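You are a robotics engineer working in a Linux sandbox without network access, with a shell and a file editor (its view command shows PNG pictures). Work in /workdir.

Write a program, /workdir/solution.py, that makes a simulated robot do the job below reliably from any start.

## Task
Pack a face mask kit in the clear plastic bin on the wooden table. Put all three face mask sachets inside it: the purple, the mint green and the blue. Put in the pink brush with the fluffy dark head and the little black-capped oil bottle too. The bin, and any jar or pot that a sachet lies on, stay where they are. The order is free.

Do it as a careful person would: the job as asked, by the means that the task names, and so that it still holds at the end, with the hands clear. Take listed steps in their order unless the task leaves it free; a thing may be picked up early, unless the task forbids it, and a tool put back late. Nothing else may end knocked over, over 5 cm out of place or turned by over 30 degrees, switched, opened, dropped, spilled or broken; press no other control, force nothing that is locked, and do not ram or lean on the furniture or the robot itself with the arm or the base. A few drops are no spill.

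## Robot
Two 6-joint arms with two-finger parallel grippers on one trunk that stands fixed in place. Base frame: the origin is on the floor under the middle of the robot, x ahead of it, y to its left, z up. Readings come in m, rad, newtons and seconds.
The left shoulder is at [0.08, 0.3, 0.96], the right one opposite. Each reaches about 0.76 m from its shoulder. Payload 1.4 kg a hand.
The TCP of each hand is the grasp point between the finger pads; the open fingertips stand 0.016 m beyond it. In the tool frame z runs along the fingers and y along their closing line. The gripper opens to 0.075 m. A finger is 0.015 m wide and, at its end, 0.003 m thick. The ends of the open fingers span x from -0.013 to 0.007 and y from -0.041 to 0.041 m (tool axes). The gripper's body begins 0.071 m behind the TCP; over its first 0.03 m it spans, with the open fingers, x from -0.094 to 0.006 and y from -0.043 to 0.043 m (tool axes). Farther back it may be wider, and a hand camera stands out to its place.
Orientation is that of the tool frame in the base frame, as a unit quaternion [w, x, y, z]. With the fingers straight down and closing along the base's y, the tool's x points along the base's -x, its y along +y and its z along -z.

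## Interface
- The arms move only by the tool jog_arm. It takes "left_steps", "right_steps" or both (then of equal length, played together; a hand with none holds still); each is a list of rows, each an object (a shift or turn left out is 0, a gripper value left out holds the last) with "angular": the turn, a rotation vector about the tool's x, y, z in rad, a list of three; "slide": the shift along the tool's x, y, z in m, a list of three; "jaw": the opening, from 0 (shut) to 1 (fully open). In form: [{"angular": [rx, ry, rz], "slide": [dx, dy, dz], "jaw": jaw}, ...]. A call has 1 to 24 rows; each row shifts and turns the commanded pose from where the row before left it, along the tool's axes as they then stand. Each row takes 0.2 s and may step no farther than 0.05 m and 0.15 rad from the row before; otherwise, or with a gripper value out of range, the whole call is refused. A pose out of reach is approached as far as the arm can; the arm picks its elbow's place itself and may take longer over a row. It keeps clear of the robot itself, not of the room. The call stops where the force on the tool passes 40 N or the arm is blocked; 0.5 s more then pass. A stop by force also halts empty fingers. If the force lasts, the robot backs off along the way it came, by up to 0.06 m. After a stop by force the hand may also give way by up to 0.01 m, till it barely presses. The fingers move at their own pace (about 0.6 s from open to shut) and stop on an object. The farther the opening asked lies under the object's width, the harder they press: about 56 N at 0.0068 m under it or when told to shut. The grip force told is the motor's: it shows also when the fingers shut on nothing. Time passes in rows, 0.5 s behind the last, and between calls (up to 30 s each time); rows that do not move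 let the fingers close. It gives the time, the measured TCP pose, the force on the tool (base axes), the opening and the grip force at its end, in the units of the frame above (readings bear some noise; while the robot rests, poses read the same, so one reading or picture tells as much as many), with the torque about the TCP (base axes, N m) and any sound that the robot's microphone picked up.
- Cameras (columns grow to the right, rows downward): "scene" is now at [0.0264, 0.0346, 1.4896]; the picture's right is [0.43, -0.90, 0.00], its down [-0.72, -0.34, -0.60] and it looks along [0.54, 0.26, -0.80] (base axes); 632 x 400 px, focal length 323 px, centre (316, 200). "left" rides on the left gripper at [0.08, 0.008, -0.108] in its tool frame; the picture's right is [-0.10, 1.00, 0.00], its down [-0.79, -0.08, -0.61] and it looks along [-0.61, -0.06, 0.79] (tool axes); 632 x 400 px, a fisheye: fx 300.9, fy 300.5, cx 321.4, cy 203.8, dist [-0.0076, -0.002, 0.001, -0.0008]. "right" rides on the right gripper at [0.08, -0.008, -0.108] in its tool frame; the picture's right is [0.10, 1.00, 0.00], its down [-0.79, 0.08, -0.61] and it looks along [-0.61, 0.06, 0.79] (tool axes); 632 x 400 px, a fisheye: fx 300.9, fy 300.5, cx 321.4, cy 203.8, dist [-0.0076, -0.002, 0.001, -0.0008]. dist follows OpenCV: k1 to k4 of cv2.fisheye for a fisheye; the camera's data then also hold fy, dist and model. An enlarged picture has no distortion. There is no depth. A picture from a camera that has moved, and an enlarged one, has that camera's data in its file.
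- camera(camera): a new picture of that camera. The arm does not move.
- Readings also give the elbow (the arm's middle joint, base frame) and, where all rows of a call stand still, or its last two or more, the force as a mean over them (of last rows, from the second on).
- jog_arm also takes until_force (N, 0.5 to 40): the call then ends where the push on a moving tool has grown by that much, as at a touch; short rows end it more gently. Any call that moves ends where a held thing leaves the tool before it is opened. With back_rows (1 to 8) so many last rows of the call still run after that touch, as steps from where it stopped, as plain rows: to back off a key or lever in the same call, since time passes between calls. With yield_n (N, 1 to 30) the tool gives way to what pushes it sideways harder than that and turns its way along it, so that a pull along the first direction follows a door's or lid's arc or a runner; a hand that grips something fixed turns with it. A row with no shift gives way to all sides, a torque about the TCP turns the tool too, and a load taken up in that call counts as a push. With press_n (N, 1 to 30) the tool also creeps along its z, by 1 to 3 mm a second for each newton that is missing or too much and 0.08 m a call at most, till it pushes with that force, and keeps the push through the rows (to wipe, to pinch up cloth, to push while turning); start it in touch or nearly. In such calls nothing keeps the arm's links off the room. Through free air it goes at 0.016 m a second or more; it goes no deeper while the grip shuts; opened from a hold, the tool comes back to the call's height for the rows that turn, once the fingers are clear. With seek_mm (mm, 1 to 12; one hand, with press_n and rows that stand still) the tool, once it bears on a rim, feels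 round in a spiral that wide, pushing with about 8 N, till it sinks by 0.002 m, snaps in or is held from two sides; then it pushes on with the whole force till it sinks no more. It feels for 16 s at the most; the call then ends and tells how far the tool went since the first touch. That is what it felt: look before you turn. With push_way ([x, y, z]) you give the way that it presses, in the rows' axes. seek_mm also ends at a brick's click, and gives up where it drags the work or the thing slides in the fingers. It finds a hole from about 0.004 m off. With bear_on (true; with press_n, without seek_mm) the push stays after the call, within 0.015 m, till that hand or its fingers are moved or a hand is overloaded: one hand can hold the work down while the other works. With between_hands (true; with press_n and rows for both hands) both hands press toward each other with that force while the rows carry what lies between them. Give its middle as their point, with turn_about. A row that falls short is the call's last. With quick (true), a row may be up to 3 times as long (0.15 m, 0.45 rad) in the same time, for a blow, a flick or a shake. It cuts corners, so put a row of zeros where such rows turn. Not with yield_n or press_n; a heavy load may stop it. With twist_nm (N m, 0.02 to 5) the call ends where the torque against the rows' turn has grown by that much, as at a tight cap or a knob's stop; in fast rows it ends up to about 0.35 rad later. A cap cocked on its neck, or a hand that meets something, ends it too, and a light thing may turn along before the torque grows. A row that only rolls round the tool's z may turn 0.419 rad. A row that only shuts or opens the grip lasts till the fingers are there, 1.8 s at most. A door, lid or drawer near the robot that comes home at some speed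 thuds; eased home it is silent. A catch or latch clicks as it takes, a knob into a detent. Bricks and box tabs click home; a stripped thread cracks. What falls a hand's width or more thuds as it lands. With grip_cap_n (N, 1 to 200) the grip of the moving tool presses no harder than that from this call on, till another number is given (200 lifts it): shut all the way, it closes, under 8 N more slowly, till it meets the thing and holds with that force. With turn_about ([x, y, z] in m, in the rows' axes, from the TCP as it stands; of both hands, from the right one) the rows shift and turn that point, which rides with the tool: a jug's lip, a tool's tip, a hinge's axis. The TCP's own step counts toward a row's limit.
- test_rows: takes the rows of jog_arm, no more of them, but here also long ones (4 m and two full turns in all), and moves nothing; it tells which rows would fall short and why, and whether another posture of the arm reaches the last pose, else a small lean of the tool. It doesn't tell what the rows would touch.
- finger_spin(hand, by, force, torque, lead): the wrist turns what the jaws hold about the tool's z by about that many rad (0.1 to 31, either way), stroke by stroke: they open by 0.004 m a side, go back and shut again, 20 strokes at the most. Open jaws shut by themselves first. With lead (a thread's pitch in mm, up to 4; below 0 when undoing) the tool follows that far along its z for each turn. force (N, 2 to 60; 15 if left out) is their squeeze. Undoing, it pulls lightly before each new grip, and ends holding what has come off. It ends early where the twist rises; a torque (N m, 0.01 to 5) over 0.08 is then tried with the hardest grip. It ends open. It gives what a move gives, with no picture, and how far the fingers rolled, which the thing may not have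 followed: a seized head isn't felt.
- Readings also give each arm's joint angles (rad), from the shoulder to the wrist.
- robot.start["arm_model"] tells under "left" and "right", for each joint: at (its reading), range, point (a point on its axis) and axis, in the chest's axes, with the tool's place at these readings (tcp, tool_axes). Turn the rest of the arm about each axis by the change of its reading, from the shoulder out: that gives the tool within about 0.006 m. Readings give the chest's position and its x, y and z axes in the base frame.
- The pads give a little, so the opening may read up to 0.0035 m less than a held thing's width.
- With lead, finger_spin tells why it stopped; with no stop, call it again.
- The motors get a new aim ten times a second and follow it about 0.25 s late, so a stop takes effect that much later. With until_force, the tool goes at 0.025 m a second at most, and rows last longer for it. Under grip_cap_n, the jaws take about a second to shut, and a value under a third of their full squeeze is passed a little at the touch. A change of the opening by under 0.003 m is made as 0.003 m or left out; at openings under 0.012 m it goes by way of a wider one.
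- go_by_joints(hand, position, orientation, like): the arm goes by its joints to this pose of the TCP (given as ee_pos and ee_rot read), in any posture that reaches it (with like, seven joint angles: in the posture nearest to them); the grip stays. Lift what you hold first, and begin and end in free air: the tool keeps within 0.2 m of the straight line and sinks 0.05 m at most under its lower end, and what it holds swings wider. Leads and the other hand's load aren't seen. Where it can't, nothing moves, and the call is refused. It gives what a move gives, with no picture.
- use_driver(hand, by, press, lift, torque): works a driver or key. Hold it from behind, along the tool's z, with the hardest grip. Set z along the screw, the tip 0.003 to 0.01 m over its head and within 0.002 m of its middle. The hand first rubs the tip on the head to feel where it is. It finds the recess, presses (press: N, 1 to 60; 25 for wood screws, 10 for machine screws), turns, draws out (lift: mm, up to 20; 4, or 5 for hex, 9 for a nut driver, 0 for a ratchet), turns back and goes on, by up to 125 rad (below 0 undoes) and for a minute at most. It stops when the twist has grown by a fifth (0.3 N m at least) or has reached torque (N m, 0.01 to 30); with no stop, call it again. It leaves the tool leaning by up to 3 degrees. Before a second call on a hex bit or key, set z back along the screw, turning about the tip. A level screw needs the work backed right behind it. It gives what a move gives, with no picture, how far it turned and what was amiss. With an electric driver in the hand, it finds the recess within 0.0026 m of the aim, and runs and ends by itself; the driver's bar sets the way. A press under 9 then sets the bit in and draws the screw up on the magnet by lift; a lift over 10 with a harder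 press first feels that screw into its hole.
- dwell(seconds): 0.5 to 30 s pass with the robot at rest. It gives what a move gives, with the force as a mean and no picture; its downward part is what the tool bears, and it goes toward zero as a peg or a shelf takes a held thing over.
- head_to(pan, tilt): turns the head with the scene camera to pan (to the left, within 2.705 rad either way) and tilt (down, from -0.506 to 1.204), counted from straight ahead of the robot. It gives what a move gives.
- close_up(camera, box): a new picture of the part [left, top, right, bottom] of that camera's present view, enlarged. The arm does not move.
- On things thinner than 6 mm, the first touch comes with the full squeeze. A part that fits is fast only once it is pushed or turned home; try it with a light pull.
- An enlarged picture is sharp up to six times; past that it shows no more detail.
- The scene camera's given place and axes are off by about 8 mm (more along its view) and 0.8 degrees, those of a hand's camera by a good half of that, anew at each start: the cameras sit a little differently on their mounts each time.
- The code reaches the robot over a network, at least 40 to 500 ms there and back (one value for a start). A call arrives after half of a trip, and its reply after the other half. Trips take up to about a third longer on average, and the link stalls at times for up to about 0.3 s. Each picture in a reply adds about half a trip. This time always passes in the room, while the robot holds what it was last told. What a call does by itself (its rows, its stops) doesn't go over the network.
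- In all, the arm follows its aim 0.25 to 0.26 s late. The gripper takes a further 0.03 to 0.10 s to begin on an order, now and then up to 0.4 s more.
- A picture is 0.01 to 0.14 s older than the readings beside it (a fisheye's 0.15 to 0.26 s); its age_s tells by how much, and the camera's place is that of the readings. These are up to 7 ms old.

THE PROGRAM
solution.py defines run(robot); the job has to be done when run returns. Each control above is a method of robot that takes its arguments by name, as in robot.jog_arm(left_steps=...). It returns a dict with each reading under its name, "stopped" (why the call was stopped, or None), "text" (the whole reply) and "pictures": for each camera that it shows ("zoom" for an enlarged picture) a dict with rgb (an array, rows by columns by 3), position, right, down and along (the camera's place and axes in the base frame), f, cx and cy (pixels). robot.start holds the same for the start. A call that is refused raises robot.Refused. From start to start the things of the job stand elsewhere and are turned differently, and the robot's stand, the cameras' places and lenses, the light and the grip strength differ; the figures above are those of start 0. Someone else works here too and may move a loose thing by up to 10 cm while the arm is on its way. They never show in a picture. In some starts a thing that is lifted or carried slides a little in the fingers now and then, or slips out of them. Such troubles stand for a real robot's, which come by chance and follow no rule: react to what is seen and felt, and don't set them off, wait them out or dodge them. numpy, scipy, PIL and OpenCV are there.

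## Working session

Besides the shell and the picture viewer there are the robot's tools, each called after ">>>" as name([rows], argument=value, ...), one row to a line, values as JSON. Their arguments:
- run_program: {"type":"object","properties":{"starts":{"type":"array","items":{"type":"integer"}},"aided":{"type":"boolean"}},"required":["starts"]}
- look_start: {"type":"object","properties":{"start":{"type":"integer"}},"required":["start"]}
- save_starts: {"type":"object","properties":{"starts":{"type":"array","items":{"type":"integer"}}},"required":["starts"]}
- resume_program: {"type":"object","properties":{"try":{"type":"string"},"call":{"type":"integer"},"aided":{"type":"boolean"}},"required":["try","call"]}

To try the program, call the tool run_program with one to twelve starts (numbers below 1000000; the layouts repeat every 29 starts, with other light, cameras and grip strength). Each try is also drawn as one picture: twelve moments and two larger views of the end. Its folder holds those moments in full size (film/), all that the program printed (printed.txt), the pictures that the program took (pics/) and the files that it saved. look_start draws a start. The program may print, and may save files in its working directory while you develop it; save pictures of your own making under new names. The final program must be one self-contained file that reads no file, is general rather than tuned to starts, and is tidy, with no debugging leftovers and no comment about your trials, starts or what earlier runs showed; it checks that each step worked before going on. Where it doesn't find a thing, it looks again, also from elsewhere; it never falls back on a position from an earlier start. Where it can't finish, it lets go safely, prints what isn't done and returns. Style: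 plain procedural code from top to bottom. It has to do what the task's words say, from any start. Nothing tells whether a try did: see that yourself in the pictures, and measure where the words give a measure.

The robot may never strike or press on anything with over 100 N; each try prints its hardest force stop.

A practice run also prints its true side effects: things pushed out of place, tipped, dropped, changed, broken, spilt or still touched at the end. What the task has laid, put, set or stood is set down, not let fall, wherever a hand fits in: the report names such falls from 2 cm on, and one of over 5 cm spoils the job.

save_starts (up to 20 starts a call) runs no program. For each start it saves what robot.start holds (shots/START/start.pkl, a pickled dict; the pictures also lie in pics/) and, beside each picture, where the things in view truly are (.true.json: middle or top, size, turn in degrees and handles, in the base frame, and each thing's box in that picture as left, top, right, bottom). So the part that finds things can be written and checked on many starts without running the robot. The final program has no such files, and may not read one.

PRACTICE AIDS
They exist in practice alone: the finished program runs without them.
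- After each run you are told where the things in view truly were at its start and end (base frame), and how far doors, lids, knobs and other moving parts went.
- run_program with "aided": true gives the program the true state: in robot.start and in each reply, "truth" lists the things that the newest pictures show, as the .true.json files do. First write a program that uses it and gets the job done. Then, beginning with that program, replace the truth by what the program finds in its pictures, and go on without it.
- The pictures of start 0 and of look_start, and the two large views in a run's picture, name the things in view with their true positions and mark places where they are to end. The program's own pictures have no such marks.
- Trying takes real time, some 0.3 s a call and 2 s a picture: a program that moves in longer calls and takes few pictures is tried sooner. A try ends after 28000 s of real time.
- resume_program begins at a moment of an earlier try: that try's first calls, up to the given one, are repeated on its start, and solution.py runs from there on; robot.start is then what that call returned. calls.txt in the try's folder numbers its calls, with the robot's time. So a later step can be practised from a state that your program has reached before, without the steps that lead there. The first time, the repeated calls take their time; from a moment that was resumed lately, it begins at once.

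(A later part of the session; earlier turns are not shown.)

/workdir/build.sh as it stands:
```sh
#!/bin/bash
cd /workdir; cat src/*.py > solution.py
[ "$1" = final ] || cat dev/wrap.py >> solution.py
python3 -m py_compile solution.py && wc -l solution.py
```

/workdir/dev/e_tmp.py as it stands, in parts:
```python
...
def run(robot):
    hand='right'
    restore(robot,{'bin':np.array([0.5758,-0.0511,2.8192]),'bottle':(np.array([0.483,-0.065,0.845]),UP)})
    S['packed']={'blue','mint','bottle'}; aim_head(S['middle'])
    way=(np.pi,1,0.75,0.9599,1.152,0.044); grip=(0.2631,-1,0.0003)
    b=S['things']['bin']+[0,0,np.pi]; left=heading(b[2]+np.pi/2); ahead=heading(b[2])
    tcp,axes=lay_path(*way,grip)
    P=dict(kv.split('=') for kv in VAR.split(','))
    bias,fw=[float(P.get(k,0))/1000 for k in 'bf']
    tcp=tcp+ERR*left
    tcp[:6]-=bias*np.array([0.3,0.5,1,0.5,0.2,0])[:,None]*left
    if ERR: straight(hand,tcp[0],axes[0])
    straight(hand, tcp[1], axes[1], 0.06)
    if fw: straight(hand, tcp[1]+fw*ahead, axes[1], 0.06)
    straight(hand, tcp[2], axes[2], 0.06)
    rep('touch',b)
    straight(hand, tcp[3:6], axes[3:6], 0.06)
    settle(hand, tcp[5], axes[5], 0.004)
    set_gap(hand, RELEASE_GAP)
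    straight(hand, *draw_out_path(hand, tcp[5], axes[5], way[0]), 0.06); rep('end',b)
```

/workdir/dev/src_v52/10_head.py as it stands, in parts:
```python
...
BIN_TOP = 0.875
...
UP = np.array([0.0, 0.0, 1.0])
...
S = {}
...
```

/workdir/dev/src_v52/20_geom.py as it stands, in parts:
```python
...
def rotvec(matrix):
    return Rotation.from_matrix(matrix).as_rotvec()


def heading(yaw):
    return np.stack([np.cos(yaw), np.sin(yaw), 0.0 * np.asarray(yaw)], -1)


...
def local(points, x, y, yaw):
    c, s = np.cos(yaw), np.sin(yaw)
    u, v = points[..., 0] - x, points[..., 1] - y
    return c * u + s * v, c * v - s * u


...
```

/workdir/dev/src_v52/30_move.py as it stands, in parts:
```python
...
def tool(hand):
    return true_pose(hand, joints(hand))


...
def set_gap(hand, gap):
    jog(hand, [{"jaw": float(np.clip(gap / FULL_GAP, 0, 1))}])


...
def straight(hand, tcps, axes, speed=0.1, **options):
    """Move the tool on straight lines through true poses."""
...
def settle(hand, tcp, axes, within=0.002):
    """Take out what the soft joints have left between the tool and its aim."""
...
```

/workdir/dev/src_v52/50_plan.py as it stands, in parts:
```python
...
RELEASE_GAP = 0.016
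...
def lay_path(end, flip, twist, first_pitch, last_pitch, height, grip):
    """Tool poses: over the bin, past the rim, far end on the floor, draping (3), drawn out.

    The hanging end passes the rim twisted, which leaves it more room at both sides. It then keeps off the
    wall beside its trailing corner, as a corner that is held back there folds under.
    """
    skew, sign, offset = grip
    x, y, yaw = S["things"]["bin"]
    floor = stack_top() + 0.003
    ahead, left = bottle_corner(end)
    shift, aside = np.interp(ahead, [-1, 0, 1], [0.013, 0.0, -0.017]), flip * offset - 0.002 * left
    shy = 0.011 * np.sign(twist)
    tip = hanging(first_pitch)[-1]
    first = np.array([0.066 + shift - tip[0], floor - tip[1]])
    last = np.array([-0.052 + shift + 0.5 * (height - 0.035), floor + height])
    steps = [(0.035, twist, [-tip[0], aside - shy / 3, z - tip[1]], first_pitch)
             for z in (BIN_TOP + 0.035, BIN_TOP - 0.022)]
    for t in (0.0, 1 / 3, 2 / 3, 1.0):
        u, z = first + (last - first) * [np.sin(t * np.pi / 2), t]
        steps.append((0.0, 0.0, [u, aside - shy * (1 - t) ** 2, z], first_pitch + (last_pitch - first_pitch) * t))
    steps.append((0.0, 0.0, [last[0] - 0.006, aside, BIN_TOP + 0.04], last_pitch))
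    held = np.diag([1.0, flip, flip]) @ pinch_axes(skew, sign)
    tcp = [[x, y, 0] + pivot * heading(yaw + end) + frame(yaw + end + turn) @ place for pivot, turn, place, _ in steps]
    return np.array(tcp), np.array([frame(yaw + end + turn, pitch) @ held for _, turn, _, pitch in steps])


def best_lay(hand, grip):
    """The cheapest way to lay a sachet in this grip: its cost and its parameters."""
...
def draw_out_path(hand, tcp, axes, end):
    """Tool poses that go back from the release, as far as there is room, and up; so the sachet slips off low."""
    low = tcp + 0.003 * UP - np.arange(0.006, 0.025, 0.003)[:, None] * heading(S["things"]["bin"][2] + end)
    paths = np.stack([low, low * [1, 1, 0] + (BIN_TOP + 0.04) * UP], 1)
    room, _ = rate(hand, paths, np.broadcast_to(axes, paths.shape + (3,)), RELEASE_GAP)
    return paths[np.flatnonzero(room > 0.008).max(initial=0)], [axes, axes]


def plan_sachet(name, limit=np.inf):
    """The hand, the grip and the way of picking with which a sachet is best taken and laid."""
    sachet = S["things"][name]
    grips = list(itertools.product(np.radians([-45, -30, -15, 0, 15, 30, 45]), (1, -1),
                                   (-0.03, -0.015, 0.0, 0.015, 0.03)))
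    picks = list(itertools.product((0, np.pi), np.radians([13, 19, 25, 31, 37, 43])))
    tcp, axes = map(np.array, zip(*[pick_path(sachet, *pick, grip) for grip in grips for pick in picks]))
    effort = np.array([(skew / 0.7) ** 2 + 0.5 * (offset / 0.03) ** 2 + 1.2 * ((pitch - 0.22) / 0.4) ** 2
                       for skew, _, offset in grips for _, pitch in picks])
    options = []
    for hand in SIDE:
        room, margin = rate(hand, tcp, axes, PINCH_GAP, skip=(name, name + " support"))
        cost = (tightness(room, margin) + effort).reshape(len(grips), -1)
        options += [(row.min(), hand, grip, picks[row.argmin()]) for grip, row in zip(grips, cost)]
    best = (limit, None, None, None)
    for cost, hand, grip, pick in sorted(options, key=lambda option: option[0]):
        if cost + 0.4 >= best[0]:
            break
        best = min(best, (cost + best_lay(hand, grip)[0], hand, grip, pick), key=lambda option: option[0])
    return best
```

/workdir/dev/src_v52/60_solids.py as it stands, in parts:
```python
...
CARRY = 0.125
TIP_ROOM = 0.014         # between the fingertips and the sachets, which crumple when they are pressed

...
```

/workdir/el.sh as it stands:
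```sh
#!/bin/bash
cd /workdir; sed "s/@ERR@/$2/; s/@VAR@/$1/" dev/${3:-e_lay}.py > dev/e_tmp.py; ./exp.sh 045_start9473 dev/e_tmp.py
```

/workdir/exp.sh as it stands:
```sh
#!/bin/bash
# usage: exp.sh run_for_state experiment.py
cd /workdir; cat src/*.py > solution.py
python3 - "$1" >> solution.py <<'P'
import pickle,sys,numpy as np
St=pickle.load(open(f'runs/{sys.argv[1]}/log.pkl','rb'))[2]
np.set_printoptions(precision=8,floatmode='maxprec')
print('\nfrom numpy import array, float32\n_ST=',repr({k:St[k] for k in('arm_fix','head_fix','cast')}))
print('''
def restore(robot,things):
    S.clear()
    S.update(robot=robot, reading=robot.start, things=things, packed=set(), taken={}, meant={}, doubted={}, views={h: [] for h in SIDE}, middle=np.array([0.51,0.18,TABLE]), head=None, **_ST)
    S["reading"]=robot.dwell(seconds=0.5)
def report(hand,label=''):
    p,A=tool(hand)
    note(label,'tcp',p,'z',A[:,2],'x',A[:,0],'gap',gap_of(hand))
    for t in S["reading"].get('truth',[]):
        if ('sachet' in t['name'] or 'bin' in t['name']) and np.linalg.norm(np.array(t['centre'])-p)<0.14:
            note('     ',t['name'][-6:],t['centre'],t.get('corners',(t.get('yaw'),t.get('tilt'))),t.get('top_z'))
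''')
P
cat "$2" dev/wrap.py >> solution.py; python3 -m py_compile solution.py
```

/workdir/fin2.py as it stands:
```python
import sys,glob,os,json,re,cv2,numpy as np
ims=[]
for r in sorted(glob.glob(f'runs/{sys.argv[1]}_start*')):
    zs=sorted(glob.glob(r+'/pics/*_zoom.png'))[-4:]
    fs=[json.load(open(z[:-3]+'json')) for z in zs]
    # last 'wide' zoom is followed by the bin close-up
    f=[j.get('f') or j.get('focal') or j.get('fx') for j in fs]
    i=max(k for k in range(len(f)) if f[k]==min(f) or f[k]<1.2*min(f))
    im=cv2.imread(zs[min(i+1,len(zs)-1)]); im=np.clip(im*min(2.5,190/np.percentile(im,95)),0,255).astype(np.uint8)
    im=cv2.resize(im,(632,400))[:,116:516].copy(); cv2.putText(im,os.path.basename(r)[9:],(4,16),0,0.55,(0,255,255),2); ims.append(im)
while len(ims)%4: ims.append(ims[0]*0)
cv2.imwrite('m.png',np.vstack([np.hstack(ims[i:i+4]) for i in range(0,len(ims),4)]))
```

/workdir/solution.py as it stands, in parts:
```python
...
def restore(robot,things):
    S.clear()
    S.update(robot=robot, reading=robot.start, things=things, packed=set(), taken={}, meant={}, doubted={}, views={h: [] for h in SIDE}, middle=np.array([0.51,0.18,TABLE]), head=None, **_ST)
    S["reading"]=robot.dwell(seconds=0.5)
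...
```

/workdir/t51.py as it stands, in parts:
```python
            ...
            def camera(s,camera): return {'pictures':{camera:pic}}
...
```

>>> resume_program(try="052_start9521", call=220, aided=true)

```text
start 9521: the program ran to its end; ended at 431 s after 6 calls; force stops 0; side effects: makeup brush was let fall 4 cm into its place; picture: runs/060_start9521/film.png
truly, at the start (base frame, m): face mask sachet middle [0.61, 0.008, 0.855], turned -90.0 degrees; clear organiser bin middle [0.596, 0.214, 0.837], turned -115.0 degrees; face mask sachet middle [0.71, 0.418, 0.897], turned -90.0 degrees; face mask sachet middle [0.53, 0.468, 0.855], turned -90.0 degrees; makeup brush middle [0.432, 0.463, 0.816], turned 91.0 degrees; oil dropper bottle middle [0.42, 0.038, 0.84], turned -90.0 degrees; face cream jar middle [0.53, 0.468, 0.825], turned -90.0 degrees; lid middle [0.42, 0.038, 0.874], turned -90.0 degrees; cotton bud pot middle [0.71, 0.418, 0.847], turned -90.0 degrees; clay mask jar middle [0.61, 0.008, 0.825], turned -90.0 degrees
truly, at the end (base frame, m): face mask sachet middle [0.605, 0.212, 0.817]; clear organiser bin middle [0.596, 0.214, 0.837], turned -115.0 degrees; face mask sachet middle [0.606, 0.21, 0.812]; face mask sachet middle [0.605, 0.209, 0.806]; makeup brush middle [0.59, 0.214, 0.836], turned 8.0 degrees; oil dropper bottle middle [0.541, 0.288, 0.844], turned -114.0 degrees; lid middle [0.537, 0.29, 0.879], turned -114.0 degrees; lid middle [0.608, 0.008, 0.848], turned -89.0 degrees; clay mask jar middle [0.608, 0.008, 0.825], turned -89.0 degrees; cotton bud pot middle [0.71, 0.418, 0.847], turned -90.0 degrees; lid middle [0.529, 0.468, 0.848], turned -90.0 degrees; face cream jar middle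 [0.529, 0.468, 0.825], turned -90.0 degrees
held tcp [8, 2, 76] tipz 58 F [0.1, 0.3, -1.9] ([-8, -1, 15], [12, 31, 28, 12]) ([-9, 0, 10], [8, 25, 21, 8]) ([-9, 1, 3], [1, 2, 4, 4]) ([8, 3, 72], (7.0, 2))
out tcp [29, 7, 145] tipz 126 F [-8.3, 2.2, -1.9] ([-8, -1, 14], [12, 29, 24, 12]) ([-9, 0, 9], [8, 24, 18, 8]) ([-9, 1, 3], [4, 2, 4, 4]) ([7, 3, 33], (8.0, 6))
```

```bash
cd /workdir && grep -h "REP ====" runs/053_start9539/log.txt; grep -h "^BR ====" runs/053_start9539/log.txt; cat > dev/e_lay4.py <<'E'

ERR=@ERR@; VAR='@VAR@'
hand='left'
def rep(label,b):
    r=S["robot"].camera(camera="scene"); p=tool(hand)[0]
    f=lambda P:np.round(np.stack([*local(np.array(P),*b),np.array(P)[...,2]-0.803],-1)*1e3).astype(int).tolist()
    ts=sorted([t for t in r['truth'] if 'sachet' in t['name']],key=lambda t:-t['centre'][2])
    print(label,'tcp',f(p),'mid',f(ts[0]['centre']),sorted(f(ts[0]['corners']),key=lambda c:c[2]),[f(t['corners']) for t in ts[1:2]] if label=='over' else '')
def run(robot):
    restore(robot,{'bin':np.array([0.585,0.1515,1.1386]),'bottle':(np.array([0.5897,0.0618,0.845]),UP)})
    S['packed']={'blue','mint','bottle'}
    grip=(np.radians(-15),1,0.03); way=best_lay(hand,grip)[1]
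    b=S['things']['bin']+[0,0,way[0]]; left=heading(b[2]+np.pi/2); ahead=heading(b[2])
    tcp,axes=lay_path(*way,grip); print(way,tool(hand)[0]-tcp[0],rotvec(tool(hand)[1].T@axes[0]))
    P=dict(kv.split('=') for kv in VAR.split(','))
    bias,fw=[float(P.get(k,0))/1000 for k in 'bf']
    tcp[:6]-=np.sign(way[2])*bias*np.array([0.33,0.33,1,0.44,0.11,0])[:,None]*left
    if not bias: rep('over',b)
    straight(hand, tcp[1], axes[1], 0.06)
    if not bias: rep('rim',b)
    straight(hand, tcp[2], axes[2], 0.06)
    rep('touch',b)
    straight(hand, tcp[3:6], axes[3:6], 0.06)
    settle(hand, tcp[5], axes[5], 0.004)
    set_gap(hand, RELEASE_GAP)
    straight(hand, *draw_out_path(hand, tcp[5], axes[5], way[0]), 0.06); rep('end',b)
E
sed 's/045_start9473/053_start9539/' el.sh > el2.sh; chmod +x el2.sh; ./el2.sh b=0 0 e_lay4
```

```text
REP ==== blue left (0.5225, -1, -0.01565) (3.142, 1, 0.75, 0.9599, 1.344, 0.044) 0.5965
REP ==== mint left (-0.5173, 1, 0.001032) (0, 1, -0.75, 0.9599, 1.344, 0.044) 0.0641
REP ==== purple left (-0.2598, 1, 0.0296) (0, 1, -0.75, 0.9599, 1.152, 0.044) 0.3899
BR ==== bottle right (0.9599, 1, 0.036) [-0.077  -0.043   5.7596] 0 1.537 bin [0.5865 0.1515 1.1487] bottle None
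BR ==== brush left (-0.4887, -1, 0) [0.    0.    2.618] 0.25 0.7605 bin [0.585  0.1515 1.1386] bottle (array([0.58974318, 0.06179201, 0.8481    ]), array([0., 0., 1.]))
```

>>> resume_program(try="052_start9539", call=175, aided=true)

```text
start 9539: the program ran to its end; ended at 452 s after 11 calls; force stops 0; side effects: none; picture: runs/061_start9539/film.png
truly, at the start (base frame, m): face mask sachet middle [0.61, -0.041, 0.855], turned -90.0 degrees; clear organiser bin middle [0.589, 0.153, 0.837], turned 156.0 degrees; face mask sachet middle [0.71, 0.369, 0.897], turned -90.0 degrees; face mask sachet middle [0.53, 0.419, 0.855], turned -90.0 degrees; makeup brush middle [0.381, 0.484, 0.815], turned -155.0 degrees; oil dropper bottle middle [0.42, -0.011, 0.84], turned -90.0 degrees; face cream jar middle [0.53, 0.419, 0.825], turned -90.0 degrees; lid middle [0.42, -0.011, 0.874], turned -90.0 degrees; cotton bud pot middle [0.71, 0.369, 0.847], turned -90.0 degrees; clay mask jar middle [0.61, -0.041, 0.825], turned -90.0 degrees
truly, at the end (base frame, m): face mask sachet middle [0.582, 0.155, 0.817]; clear organiser bin middle [0.588, 0.153, 0.837], turned 156.0 degrees; face mask sachet middle [0.594, 0.16, 0.813]; face mask sachet middle [0.585, 0.144, 0.806]; makeup brush middle [0.381, 0.484, 0.815], turned -155.0 degrees; oil dropper bottle middle [0.598, 0.061, 0.847], turned -54.0 degrees; lid middle [0.597, 0.057, 0.881], turned -54.0 degrees; lid middle [0.61, -0.041, 0.848], turned -90.0 degrees; clay mask jar middle [0.61, -0.041, 0.825], turned -90.0 degrees; lid middle [0.527, 0.419, 0.848], turned -91.0 degrees; cotton bud pot middle [0.71, 0.369, 0.847], turned -90.0 degrees; face cream jar middle [0.527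, 0.419, 0.825], turned -91.0 degrees
(0, 1, -0.75, np.float64(0.9599310885968813), np.float64(1.1519173063162575), 0.044) [ 0.00043066 -0.00113502  0.00132914] [0.00704292 0.00164446 0.00375362]
over tcp [24, 57, 243] mid [31, 29, 183] [[18, -24, 104], [89, 63, 115], [-34, 1, 247], [37, 88, 258]] [[[94, -54, 8], [82, 59, 8], [-69, 44, 23], [-57, -68, 28]]]
rim tcp [26, 57, 184] mid [41, 23, 131] [[27, -32, 85], [102, 56, 89], [-35, 0, 184], [37, 86, 201]] 
touch tcp [31, 43, 143] mid [51, 25, 98] [[83, -27, 60], [80, 85, 75], [29, 84, 75], [26, -40, 146]] 
end tcp [-58, 33, 112] mid [2, 4, 14] [[47, 61, 9], [48, -51, 11], [-56, 60, 21], [-54, -52, 27]]
```

```bash
cd /workdir && python3 - <<'E'
p='src/50_plan.py'; s=open(p).read()
s=s.replace('''    steps = [(0.035, twist, [-tip[0], aside - shy / 3, z - tip[1]], first_pitch)
             for z in (BIN_TOP + 0.035, BIN_TOP - 0.022)]
''','''    steps = [(0.025, twist, [-tip[0], aside, z - tip[1]], first_pitch) for z in (BIN_TOP + 0.035, BIN_TOP - 0.022)]
''').replace("shy = 0.011 *","shy = 0.014 *").replace("0.5 * (offset / 0.03) ** 2","1.2 * (offset / 0.03) ** 2")
open(p,'w').write(s)
p='src/60_solids.py'; s=open(p).read()
s=s.replace("TIP_ROOM = 0.014 ","TIP_ROOM = 0.018 "); open(p,'w').write(s)
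s=open('dev/e_lay4.py').read()
s=s.replace("    if not bias: rep('over',b)\n","    straight(hand,tcp[0],axes[0]); settle(hand,tcp[0],axes[0],0.003)\n")
open('dev/e_lay4.py','w').write(s)
s=s.replace("hand='left'","hand='right'").replace("np.array([0.585,0.1515,1.1386])","np.array([0.5758,-0.0511,2.8192])").replace("[0.5897,0.0618,0.845]","[0.483,-0.065,0.845]").replace("grip=(np.radians(-15),1,0.03); way=best_lay(hand,grip)[1]","way=(np.pi,1,0.75,0.9599,1.152,0.044); grip=(0.2631,-1,0.0003)")
open('dev/e_lay5.py','w').write(s)
E
./el2.sh b=0 0 e_lay4
```

```text
(no output)
```

>>> resume_program(try="052_start9539", call=175, aided=true)

```text
start 9539: the program ran to its end; ended at 454 s after 12 calls; force stops 0; side effects: none; picture: runs/062_start9539/film.png
truly, at the start (base frame, m): face mask sachet middle [0.61, -0.041, 0.855], turned -90.0 degrees; clear organiser bin middle [0.589, 0.153, 0.837], turned 156.0 degrees; face mask sachet middle [0.71, 0.369, 0.897], turned -90.0 degrees; face mask sachet middle [0.53, 0.419, 0.855], turned -90.0 degrees; makeup brush middle [0.381, 0.484, 0.815], turned -155.0 degrees; oil dropper bottle middle [0.42, -0.011, 0.84], turned -90.0 degrees; face cream jar middle [0.53, 0.419, 0.825], turned -90.0 degrees; lid middle [0.42, -0.011, 0.874], turned -90.0 degrees; cotton bud pot middle [0.71, 0.369, 0.847], turned -90.0 degrees; clay mask jar middle [0.61, -0.041, 0.825], turned -90.0 degrees
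truly, at the end (base frame, m): face mask sachet middle [0.594, 0.162, 0.818]; clear organiser bin middle [0.589, 0.153, 0.837], turned 156.0 degrees; face mask sachet middle [0.594, 0.161, 0.813]; face mask sachet middle [0.585, 0.144, 0.806]; makeup brush middle [0.381, 0.484, 0.815], turned -155.0 degrees; oil dropper bottle middle [0.597, 0.061, 0.847], turned -49.0 degrees; lid middle [0.596, 0.057, 0.881], turned -49.0 degrees; lid middle [0.61, -0.041, 0.848], turned -90.0 degrees; clay mask jar middle [0.61, -0.041, 0.825], turned -90.0 degrees; lid middle [0.527, 0.419, 0.848], turned -91.0 degrees; cotton bud pot middle [0.71, 0.369, 0.847], turned -90.0 degrees; face cream jar middle [0.527, 0.419, 0.825], turned -91.0 degrees
(0, 1, -0.75, np.float64(0.9599310885968813), np.float64(1.1519173063162575), 0.044) [0.00323004 0.01133874 0.00132914] [0.00704292 0.00164446 0.00375362]
rim tcp [13, 54, 183] mid [21, 27, 123] [[9, -25, 43], [79, 63, 56], [-44, -3, 186], [26, 85, 199]] 
touch tcp [30, 42, 149] mid [56, 11, 95] [[79, 61, 16], [82, -52, 27], [22, 74, 159], [24, -39, 169]] 
end tcp [-56, 34, 112] mid [13, -4, 15] [[94, -56, 11], [86, 57, 11], [-67, 48, 27], [-58, -66, 30]]
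```

```bash
cd /workdir && ./el.sh b=0 0 e_lay5
```

```text
(no output)
```

>>> resume_program(try="042_start9473", call=169, aided=true)

```text
start 9473: the program ran to its end; ended at 346 s after 11 calls; force stops 0; side effects: none; picture: runs/063_start9473/film.png
truly, at the start (base frame, m): face mask sachet middle [0.66, -0.281, 0.855], turned -90.0 degrees; clear organiser bin middle [0.576, -0.05, 0.837], turned -109.0 degrees; face mask sachet middle [0.76, 0.129, 0.897], turned -90.0 degrees; face mask sachet middle [0.58, 0.179, 0.855], turned -90.0 degrees; makeup brush middle [0.438, 0.226, 0.816], turned -175.0 degrees; oil dropper bottle middle [0.47, -0.251, 0.84], turned -90.0 degrees; lid middle [0.47, -0.251, 0.874], turned -90.0 degrees; lid middle [0.58, 0.179, 0.848], turned -90.0 degrees; face cream jar middle [0.58, 0.179, 0.825], turned -90.0 degrees; lid middle [0.66, -0.281, 0.848], turned -90.0 degrees; clay mask jar middle [0.66, -0.281, 0.825], turned -90.0 degrees; cotton bud pot middle [0.76, 0.129, 0.847], turned -90.0 degrees
truly, at the end (base frame, m): face mask sachet middle [0.585, -0.052, 0.818]; clear organiser bin middle [0.574, -0.049, 0.837], turned -109.0 degrees; face mask sachet middle [0.583, -0.053, 0.814]; face mask sachet middle [0.581, -0.054, 0.806]; makeup brush middle [0.438, 0.226, 0.816], turned -175.0 degrees; oil dropper bottle middle [0.484, -0.064, 0.845], turned -74.0 degrees; lid middle [0.477, -0.064, 0.878], turned -74.0 degrees; lid middle [0.58, 0.179, 0.848], turned -91.0 degrees; face cream jar middle [0.58, 0.179, 0.825], turned -91.0 degrees; cotton bud pot middle [0.76, 0.129, 0.847], turned -90.0 degrees; lid middle [0.66, -0.281, 0.848], turned -90.0 degrees; clay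 mask jar middle [0.66, -0.281, 0.825], turned -90.0 degrees
(3.141592653589793, 1, 0.75, 0.9599, 1.152, 0.044) [ 0.01041369 -0.00273478  0.00255736] [ 0.00076126 -0.00340898 -0.00029842]
rim tcp [-11, -28, 187] mid [3, -6, 116] [[51, -22, 33], [-32, 54, 49], [32, -71, 178], [-51, 4, 194]] 
touch tcp [35, -11, 159] mid [62, -1, 89] [[67, 63, 39], [85, -52, 59], [40, -71, 149], [25, 40, 166]] 
end tcp [-56, 1, 95] mid [9, 2, 15] [[87, -54, 10], [86, 59, 11], [-68, 58, 28], [-66, -55, 33]]
```

```bash
cd /workdir && ./build.sh final && awk 'length>120' solution.py; cp solution.py dev/solution_v64.py; rm -rf dev/src_v64; cp -r src dev/src_v64; diff dev/solution_v42.py solution.py
```

```text
1588 solution.py
1012c1012,1013
<     The hanging end passes the rim twisted, which leaves it more room at both sides.
---
>     The hanging end passes the rim twisted, which leaves it more room at both sides. It then keeps off the
>     wall beside its trailing corner, as a corner that is held back there folds under.
1018a1020
>     shy = 0.014 * np.sign(twist)
1022c1024
<     steps = [(0.035, twist, -tip[0], z - tip[1], first_pitch) for z in (BIN_TOP + 0.035, BIN_TOP - 0.022)]
---
>     steps = [(0.025, twist, [-tip[0], aside, z - tip[1]], first_pitch) for z in (BIN_TOP + 0.035, BIN_TOP - 0.022)]
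1025,1026c1027,1028
<         steps.append((0.0, 0.0, u, z, first_pitch + (last_pitch - first_pitch) * t))
<     steps.append((0.0, 0.0, last[0] - 0.006, BIN_TOP + 0.04, last_pitch))
---
>         steps.append((0.0, 0.0, [u, aside - shy * (1 - t) ** 2, z], first_pitch + (last_pitch - first_pitch) * t))
>     steps.append((0.0, 0.0, [last[0] - 0.006, aside, BIN_TOP + 0.04], last_pitch))
1028,1030c1030,1031
<     tcp = [[x, y, 0] + pivot * heading(yaw + end) + frame(yaw + end + turn) @ [u, aside, z]
<            for pivot, turn, u, z, _ in steps]
<     return np.array(tcp), np.array([frame(yaw + end + turn, pitch) @ held for _, turn, _, _, pitch in steps])
---
>     tcp = [[x, y, 0] + pivot * heading(yaw + end) + frame(yaw + end + turn) @ place for pivot, turn, place, _ in steps]
>     return np.array(tcp), np.array([frame(yaw + end + turn, pitch) @ held for _, turn, _, pitch in steps])
1068c1069
<     effort = np.array([(skew / 0.7) ** 2 + 0.5 * (offset / 0.03) ** 2 + 1.2 * ((pitch - 0.22) / 0.4) ** 2
---
>     effort = np.array([(skew / 0.7) ** 2 + 1.2 * (offset / 0.03) ** 2 + 1.2 * ((pitch - 0.22) / 0.4) ** 2
1089c1090
< TIP_ROOM = 0.014         # between the fingertips and the sachets, which crumple when they are pressed
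---
> TIP_ROOM = 0.018         # between the fingertips and the sachets, which crumple when they are pressed
```

>>> run_program(starts=[9513,9515,9517,9518,9520,9522,9524,9526,9527,9529,9530,9532])

```text
start 9513: the program ran to its end; ended at 387 s after 209 calls; force stops 0; side effects: none; picture: runs/064_start9513/film.png
truly, at the start (base frame, m): face mask sachet middle [0.61, -0.039, 0.855], turned -90.0 degrees; clear organiser bin middle [0.627, 0.15, 0.837], turned -3.0 degrees; face mask sachet middle [0.71, 0.371, 0.897], turned -90.0 degrees; face mask sachet middle [0.53, 0.421, 0.855], turned -90.0 degrees; makeup brush middle [0.408, 0.496, 0.816], turned -60.0 degrees; oil dropper bottle middle [0.42, -0.009, 0.84], turned -90.0 degrees; lid middle [0.53, 0.421, 0.848], turned -90.0 degrees; face cream jar middle [0.53, 0.421, 0.825], turned -90.0 degrees; lid middle [0.42, -0.009, 0.874], turned -90.0 degrees; cotton bud pot middle [0.71, 0.371, 0.847], turned -90.0 degrees; clay mask jar middle [0.61, -0.039, 0.825], turned -90.0 degrees
truly, at the end (base frame, m): face mask sachet middle [0.627, 0.161, 0.816]; clear organiser bin middle [0.627, 0.15, 0.837], turned -3.0 degrees; face mask sachet middle [0.627, 0.161, 0.812]; face mask sachet middle [0.625, 0.142, 0.806]; makeup brush middle [0.619, 0.165, 0.827], turned -129.0 degrees; oil dropper bottle middle [0.667, 0.067, 0.847], turned -109.0 degrees
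The kit is packed.

start 9515: the program ran to its end; ended at 390 s after 212 calls; force stops 0; side effects: none; picture: runs/064_start9515/film.png
truly, at the start (base frame, m): face mask sachet middle [0.66, -0.049, 0.855], turned -90.0 degrees; clear organiser bin middle [0.541, 0.164, 0.837], turned -160.0 degrees; face mask sachet middle [0.76, 0.361, 0.897], turned -90.0 degrees; face mask sachet middle [0.58, 0.411, 0.855], turned -90.0 degrees; makeup brush middle [0.464, 0.383, 0.816], turned 124.0 degrees; oil dropper bottle middle [0.47, -0.019, 0.84], turned -90.0 degrees; lid middle [0.58, 0.411, 0.848], turned -90.0 degrees; face cream jar middle [0.58, 0.411, 0.825], turned -90.0 degrees; lid middle [0.47, -0.019, 0.874], turned -90.0 degrees; cotton bud pot middle [0.76, 0.361, 0.847], turned -90.0 degrees; clay mask jar middle [0.66, -0.049, 0.825], turned -90.0 degrees
truly, at the end (base frame, m): face mask sachet middle [0.545, 0.154, 0.816]; clear organiser bin middle [0.541, 0.164, 0.837], turned -160.0 degrees; face mask sachet middle [0.542, 0.155, 0.812]; face mask sachet middle [0.545, 0.155, 0.806]; makeup brush middle [0.537, 0.16, 0.835], turned 84.0 degrees; oil dropper bottle middle [0.473, 0.225, 0.844], turned -132.0 degrees
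truly, parts that move: dial turns from 0 (shut) to 355 (open) degrees: 0 at the start, 0 to 0 on the way, 0 at the end
The kit is packed.

start 9517: the program ran to its end; ended at 367 s after 203 calls; force stops 0; side effects: none; picture: runs/064_start9517/film.png
truly, at the start (base frame, m): face mask sachet middle [0.61, -0.038, 0.855], turned -90.0 degrees; clear organiser bin middle [0.538, 0.151, 0.837], turned 56.0 degrees; face mask sachet middle [0.71, 0.372, 0.897], turned -90.0 degrees; face mask sachet middle [0.53, 0.422, 0.855], turned -90.0 degrees; makeup brush middle [0.44, 0.304, 0.816], turned 180.0 degrees; oil dropper bottle middle [0.42, -0.008, 0.84], turned -90.0 degrees; face cream jar middle [0.53, 0.422, 0.825], turned -90.0 degrees; lid middle [0.42, -0.008, 0.874], turned -90.0 degrees; cotton bud pot middle [0.71, 0.372, 0.847], turned -90.0 degrees; clay mask jar middle [0.61, -0.038, 0.825], turned -90.0 degrees
truly, at the end (base frame, m): face mask sachet middle [0.546, 0.148, 0.817]; clear organiser bin middle [0.538, 0.151, 0.837], turned 56.0 degrees; face mask sachet middle [0.546, 0.146, 0.812]; face mask sachet middle [0.543, 0.148, 0.806]; makeup brush middle [0.551, 0.138, 0.826], turned -173.0 degrees; oil dropper bottle middle [0.496, 0.233, 0.845], turned -152.0 degrees
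The kit is packed.

start 9518: the program ran to its end; ended at 401 s after 213 calls; force stops 0; side effects: none; picture: runs/064_start9518/film.png
truly, at the start (base frame, m): face mask sachet middle [0.61, -0.148, 0.855], turned -90.0 degrees; clear organiser bin middle [0.461, 0.042, 0.837], turned -69.0 degrees; face mask sachet middle [0.71, 0.262, 0.897], turned -90.0 degrees; face mask sachet middle [0.53, 0.312, 0.855], turned -90.0 degrees; makeup brush middle [0.401, 0.329, 0.816], turned 72.0 degrees; oil dropper bottle middle [0.42, -0.118, 0.84], turned -90.0 degrees; lid middle [0.53, 0.312, 0.848], turned -90.0 degrees; face cream jar middle [0.53, 0.312, 0.825], turned -90.0 degrees; lid middle [0.42, -0.118, 0.874], turned -90.0 degrees; lid middle [0.61, -0.148, 0.848], turned -90.0 degrees; clay mask jar middle [0.61, -0.148, 0.825], turned -90.0 degrees; cotton bud pot middle [0.71, 0.262, 0.847], turned -90.0 degrees
truly, at the end (base frame, m): face mask sachet middle [0.472, 0.046, 0.816]; clear organiser bin middle [0.461, 0.042, 0.837], turned -69.0 degrees; face mask sachet middle [0.47, 0.047, 0.812]; face mask sachet middle [0.47, 0.046, 0.806]; makeup brush middle [0.49, 0.041, 0.825], turned -126.0 degrees; oil dropper bottle middle [0.371, 0.05, 0.845], turned -67.0 degrees
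The kit is packed.

start 9520: the program ran to its end; ended at 460 s after 210 calls; force stops 0; side effects: none; picture: runs/064_start9520/film.png
truly, at the start (base frame, m): face mask sachet middle [0.61, -0.01, 0.855], turned -90.0 degrees; clear organiser bin middle [0.572, 0.168, 0.837], turned 82.0 degrees; face mask sachet middle [0.71, 0.4, 0.897], turned -90.0 degrees; face mask sachet middle [0.53, 0.45, 0.855], turned -90.0 degrees; makeup brush middle [0.388, 0.387, 0.816], turned 160.0 degrees; oil dropper bottle middle [0.42, 0.02, 0.84], turned -90.0 degrees; face cream jar middle [0.53, 0.45, 0.825], turned -90.0 degrees; lid middle [0.42, 0.02, 0.874], turned -90.0 degrees; cotton bud pot middle [0.71, 0.4, 0.847], turned -90.0 degrees; clay mask jar middle [0.61, -0.01, 0.825], turned -90.0 degrees
truly, at the end (base frame, m): face mask sachet middle [0.58, 0.165, 0.816]; clear organiser bin middle [0.572, 0.168, 0.837], turned 82.0 degrees; face mask sachet middle [0.58, 0.165, 0.812]; face mask sachet middle [0.58, 0.168, 0.806]; makeup brush middle [0.584, 0.17, 0.832], turned 141.0 degrees; oil dropper bottle middle [0.486, 0.135, 0.845], turned -76.0 degrees; lid middle [0.528, 0.45, 0.848], turned -88.0 degrees
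truly, parts that move: dial turns from 0 (shut) to 355 (open) degrees: 0 at the start, 0 to 0 on the way, 0 at the end
The kit is packed.

start 9522: the program ran to its end; ended at 398 s after 208 calls; force stops 0; side effects: none; picture: runs/064_start9522/film.png
truly, at the start (base frame, m): face mask sachet middle [0.619, -0.18, 0.855], turned -90.0 degrees; clear organiser bin middle [0.481, 0.03, 0.837], turned 118.0 degrees; face mask sachet middle [0.719, 0.23, 0.897], turned -90.0 degrees; face mask sachet middle [0.539, 0.28, 0.855], turned -90.0 degrees; makeup brush middle [0.445, 0.348, 0.816], turned 102.0 degrees; oil dropper bottle middle [0.429, -0.15, 0.84], turned -90.0 degrees; lid middle [0.539, 0.28, 0.848], turned -90.0 degrees; lid middle [0.429, -0.15, 0.874], turned -90.0 degrees; face cream jar middle [0.539, 0.28, 0.825], turned -90.0 degrees; lid middle [0.619, -0.18, 0.848], turned -90.0 degrees; clay mask jar middle [0.619, -0.18, 0.825], turned -90.0 degrees; cotton bud pot middle [0.719, 0.23, 0.848], turned -90.0 degrees
truly, at the end (base frame, m): face mask sachet middle [0.491, 0.035, 0.817]; clear organiser bin middle [0.481, 0.03, 0.837], turned 118.0 degrees; face mask sachet middle [0.49, 0.035, 0.813]; face mask sachet middle [0.49, 0.033, 0.806]; makeup brush middle [0.509, 0.034, 0.827], turned -117.0 degrees; oil dropper bottle middle [0.389, 0.031, 0.844], turned -91.0 degrees; lid middle [0.619, -0.18, 0.848], turned -90.0 degrees; clay mask jar middle [0.619, -0.18, 0.825], turned -90.0 degrees
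truly, parts that move: dial turns from 0 (shut) to 355 (open) degrees: 0 at the start, 0 to 0 on the way, 0 at the end
The kit is packed.

start 9524: the program ran to its end; ended at 432 s after 203 calls; force stops 0; side effects: face mask sachet was let fall 3 cm into its place; picture: runs/064_start9524/film.png
truly, at the start (base frame, m): face mask sachet middle [0.555, -0.23, 0.855], turned -90.0 degrees; clear organiser bin middle [0.503, 0.049, 0.837], turned 0.0 degrees; face mask sachet middle [0.655, 0.18, 0.897], turned -90.0 degrees; face mask sachet middle [0.475, 0.23, 0.855], turned -90.0 degrees; makeup brush middle [0.403, 0.32, 0.816], turned -5.0 degrees; oil dropper bottle middle [0.365, -0.2, 0.84], turned -90.0 degrees; lid middle [0.365, -0.2, 0.874], turned -90.0 degrees; lid middle [0.475, 0.23, 0.848], turned -90.0 degrees; face cream jar middle [0.475, 0.23, 0.825], turned -90.0 degrees; lid middle [0.555, -0.23, 0.848], turned -90.0 degrees; clay mask jar middle [0.555, -0.23, 0.825], turned -90.0 degrees; cotton bud pot middle [0.655, 0.18, 0.848], turned -90.0 degrees
truly, at the end (base frame, m): face mask sachet middle [0.504, 0.059, 0.815]; clear organiser bin middle [0.503, 0.049, 0.837], turned 0.0 degrees; face mask sachet middle [0.504, 0.059, 0.811]; face mask sachet middle [0.503, 0.041, 0.806]; makeup brush middle [0.496, 0.051, 0.834], turned 61.0 degrees; oil dropper bottle middle [0.545, -0.032, 0.847], turned -9.0 degrees; lid middle [0.557, -0.23, 0.848], turned -91.0 degrees; clay mask jar middle [0.557, -0.23, 0.825], turned -91.0 degrees
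The kit is packed.

start 9526: the program ran to its end; ended at 413 s after 211 calls; force stops 0; side effects: none; picture: runs/064_start9526/film.png
truly, at the start (base frame, m): face mask sachet middle [0.61, -0.016, 0.855], turned -90.0 degrees; clear organiser bin middle [0.61, 0.202, 0.837], turned 172.0 degrees; face mask sachet middle [0.71, 0.394, 0.897], turned -90.0 degrees; face mask sachet middle [0.53, 0.444, 0.855], turned -90.0 degrees; makeup brush middle [0.36, 0.553, 0.816], turned -82.0 degrees; oil dropper bottle middle [0.42, 0.014, 0.84], turned -90.0 degrees; lid middle [0.53, 0.444, 0.848], turned -90.0 degrees; face cream jar middle [0.53, 0.444, 0.825], turned -90.0 degrees; lid middle [0.42, 0.014, 0.874], turned -90.0 degrees; cotton bud pot middle [0.71, 0.394, 0.847], turned -90.0 degrees; clay mask jar middle [0.61, -0.016, 0.825], turned -90.0 degrees
truly, at the end (base frame, m): face mask sachet middle [0.611, 0.213, 0.817]; clear organiser bin middle [0.61, 0.202, 0.837], turned 172.0 degrees; face mask sachet middle [0.611, 0.213, 0.812]; face mask sachet middle [0.609, 0.193, 0.806]; makeup brush middle [0.61, 0.226, 0.823], turned -140.0 degrees; oil dropper bottle middle [0.641, 0.116, 0.847], turned -102.0 degrees
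The kit is packed.

start 9527: the program ran to its end; ended at 373 s after 205 calls; force stops 0; side effects: none; picture: runs/064_start9527/film.png
truly, at the start (base frame, m): face mask sachet middle [0.61, -0.054, 0.855], turned -90.0 degrees; clear organiser bin middle [0.529, 0.195, 0.837], turned 171.0 degrees; face mask sachet middle [0.71, 0.356, 0.897], turned -90.0 degrees; face mask sachet middle [0.53, 0.406, 0.855], turned -90.0 degrees; makeup brush middle [0.45, 0.526, 0.816], turned -2.0 degrees; oil dropper bottle middle [0.42, -0.024, 0.84], turned -90.0 degrees; face cream jar middle [0.53, 0.406, 0.825], turned -90.0 degrees; lid middle [0.42, -0.024, 0.874], turned -90.0 degrees; cotton bud pot middle [0.71, 0.356, 0.847], turned -90.0 degrees; clay mask jar middle [0.61, -0.054, 0.825], turned -90.0 degrees
truly, at the end (base frame, m): face mask sachet middle [0.528, 0.184, 0.816]; clear organiser bin middle [0.529, 0.195, 0.837], turned 171.0 degrees; face mask sachet middle [0.527, 0.184, 0.812]; face mask sachet middle [0.53, 0.205, 0.806]; makeup brush middle [0.531, 0.172, 0.827], turned 42.0 degrees; oil dropper bottle middle [0.502, 0.282, 0.847], turned -159.0 degrees
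The kit is packed.

start 9529: the program ran to its end; ended at 631 s after 287 calls; force stops 0; side effects: none; picture: runs/064_start9529/film.png
truly, at the start (base frame, m): face mask sachet middle [0.56, -0.15, 0.855], turned -90.0 degrees; clear organiser bin middle [0.361, 0.084, 0.837], turned -85.0 degrees; face mask sachet middle [0.66, 0.26, 0.897], turned -90.0 degrees; face mask sachet middle [0.48, 0.31, 0.855], turned -90.0 degrees; makeup brush middle [0.384, 0.318, 0.816], turned -98.0 degrees; oil dropper bottle middle [0.37, -0.12, 0.84], turned -90.0 degrees; lid middle [0.48, 0.31, 0.848], turned -90.0 degrees; face cream jar middle [0.48, 0.31, 0.825], turned -90.0 degrees; lid middle [0.37, -0.12, 0.874], turned -90.0 degrees; lid middle [0.56, -0.15, 0.848], turned -90.0 degrees; clay mask jar middle [0.56, -0.15, 0.825], turned -90.0 degrees; cotton bud pot middle [0.66, 0.26, 0.847], turned -90.0 degrees
truly, at the end (base frame, m): face mask sachet middle [0.369, 0.087, 0.817]; clear organiser bin middle [0.361, 0.084, 0.837], turned -85.0 degrees; face mask sachet middle [0.369, 0.087, 0.813]; face mask sachet middle [0.361, 0.084, 0.806]; makeup brush middle [0.357, 0.09, 0.834], turned 37.0 degrees; oil dropper bottle middle [0.276, 0.121, 0.846], turned -19.0 degrees; lid middle [0.56, -0.15, 0.848], turned -90.0 degrees; clay mask jar middle [0.56, -0.15, 0.825], turned -90.0 degrees
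oil bottle: not found
The kit is packed.

start 9530: the program ran to its end; ended at 374 s after 208 calls; force stops 0; side effects: none; picture: runs/064_start9530/film.png
truly, at the start (base frame, m): face mask sachet middle [0.61, -0.082, 0.855], turned -90.0 degrees; clear organiser bin middle [0.491, 0.136, 0.837], turned 148.0 degrees; face mask sachet middle [0.71, 0.328, 0.897], turned -90.0 degrees; face mask sachet middle [0.53, 0.378, 0.855], turned -90.0 degrees; makeup brush middle [0.447, 0.418, 0.816], turned 88.0 degrees; oil dropper bottle middle [0.42, -0.052, 0.84], turned -90.0 degrees; lid middle [0.53, 0.378, 0.848], turned -90.0 degrees; face cream jar middle [0.53, 0.378, 0.825], turned -90.0 degrees; lid middle [0.42, -0.052, 0.874], turned -90.0 degrees; lid middle [0.61, -0.082, 0.848], turned -90.0 degrees; clay mask jar middle [0.61, -0.082, 0.825], turned -90.0 degrees; cotton bud pot middle [0.71, 0.328, 0.847], turned -90.0 degrees
truly, at the end (base frame, m): face mask sachet middle [0.498, 0.145, 0.816]; clear organiser bin middle [0.491, 0.136, 0.837], turned 148.0 degrees; face mask sachet middle [0.497, 0.145, 0.812]; face mask sachet middle [0.494, 0.144, 0.806]; makeup brush middle [0.515, 0.143, 0.828], turned -93.0 degrees; oil dropper bottle middle [0.412, 0.09, 0.845], turned -57.0 degrees
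truly, parts that move: dial turns from 0 (shut) to 355 (open) degrees: 0 at the start, 0 to 0 on the way, 0 at the end
The kit is packed.

start 9532: the program ran to its end; ended at 380 s after 204 calls; force stops 0; side effects: none; picture: runs/064_start9532/film.png
truly, at the start (base frame, m): face mask sachet middle [0.61, 0.022, 0.855], turned -90.0 degrees; clear organiser bin middle [0.545, 0.23, 0.837], turned -69.0 degrees; face mask sachet middle [0.71, 0.432, 0.897], turned -90.0 degrees; face mask sachet middle [0.53, 0.482, 0.855], turned -90.0 degrees; makeup brush middle [0.383, 0.407, 0.816], turned 147.0 degrees; oil dropper bottle middle [0.42, 0.052, 0.84], turned -90.0 degrees; face cream jar middle [0.53, 0.482, 0.825], turned -90.0 degrees; lid middle [0.42, 0.052, 0.874], turned -90.0 degrees; cotton bud pot middle [0.71, 0.432, 0.847], turned -90.0 degrees; clay mask jar middle [0.61, 0.022, 0.825], turned -90.0 degrees
truly, at the end (base frame, m): face mask sachet middle [0.555, 0.235, 0.816]; clear organiser bin middle [0.545, 0.23, 0.837], turned -69.0 degrees; face mask sachet middle [0.555, 0.235, 0.812]; face mask sachet middle [0.554, 0.234, 0.806]; makeup brush middle [0.568, 0.223, 0.829], turned -129.0 degrees; oil dropper bottle middle [0.454, 0.242, 0.844], turned -43.0 degrees; kitchen timer middle [0.0, -0.62, 0.837], turned -170.0 degrees
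truly, parts that move: dial turns from 0 (shut) to 355 (open) degrees: 0 at the start, 0 to 0 on the way, 0 at the end
The kit is packed.
```

```bash
cd /workdir && python3 fin2.py 064; python3 -c "
import cv2; im=cv2.imread('m.png'); cv2.imwrite('m.png',cv2.resize(im,None,fx=0.75,fy=0.75,interpolation=cv2.INTER_AREA))"; ls runs/064_start9529/pics | grep png | sed 's/.png//' | tr '\n' ' '; echo; ls runs/064_start9524/pics | grep png | sed 's/.png//' | tail -26 | tr '\n' ' '
```

```text
000_left 000_right 000_scene 008_scene 009_zoom 010_zoom 011_zoom 013_scene 014_zoom 015_zoom 016_zoom 018_scene 019_zoom 020_zoom 021_zoom 024_scene 025_zoom 026_zoom 031_left 035_left 039_left 043_left 047_left 052_left 056_left 060_left 067_right 071_right 075_right 079_right 083_right 087_right 090_right 094_right 098_zoom 099_zoom 105_left 115_zoom 125_zoom 126_zoom 132_left 146_zoom 161_zoom 162_zoom 164_scene 165_zoom 167_scene 168_zoom 170_scene 171_zoom 173_scene 174_zoom 177_left 180_left 184_left 187_left 190_left 194_left 197_left 200_left 204_left 207_left 213_right 216_right 219_right 222_right 226_right 230_right 233_right 237_right 240_right 243_right 250_left 259_scene 260_zoom 270_zoom 271_zoom 272_zoom 278_left 287_zoom 295_zoom 296_zoom 297_zoom 301_left 311_zoom 326_zoom 327_zoom 328_zoom 
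095_zoom 096_zoom 101_left 112_zoom 121_zoom 122_zoom 127_right 137_zoom 153_zoom 154_zoom 155_zoom 161_left 171_zoom 180_zoom 181_zoom 182_zoom 186_right 194_zoom 202_zoom 203_zoom 204_zoom 208_left 217_zoom 236_zoom 237_zoom 238_zoom 
```

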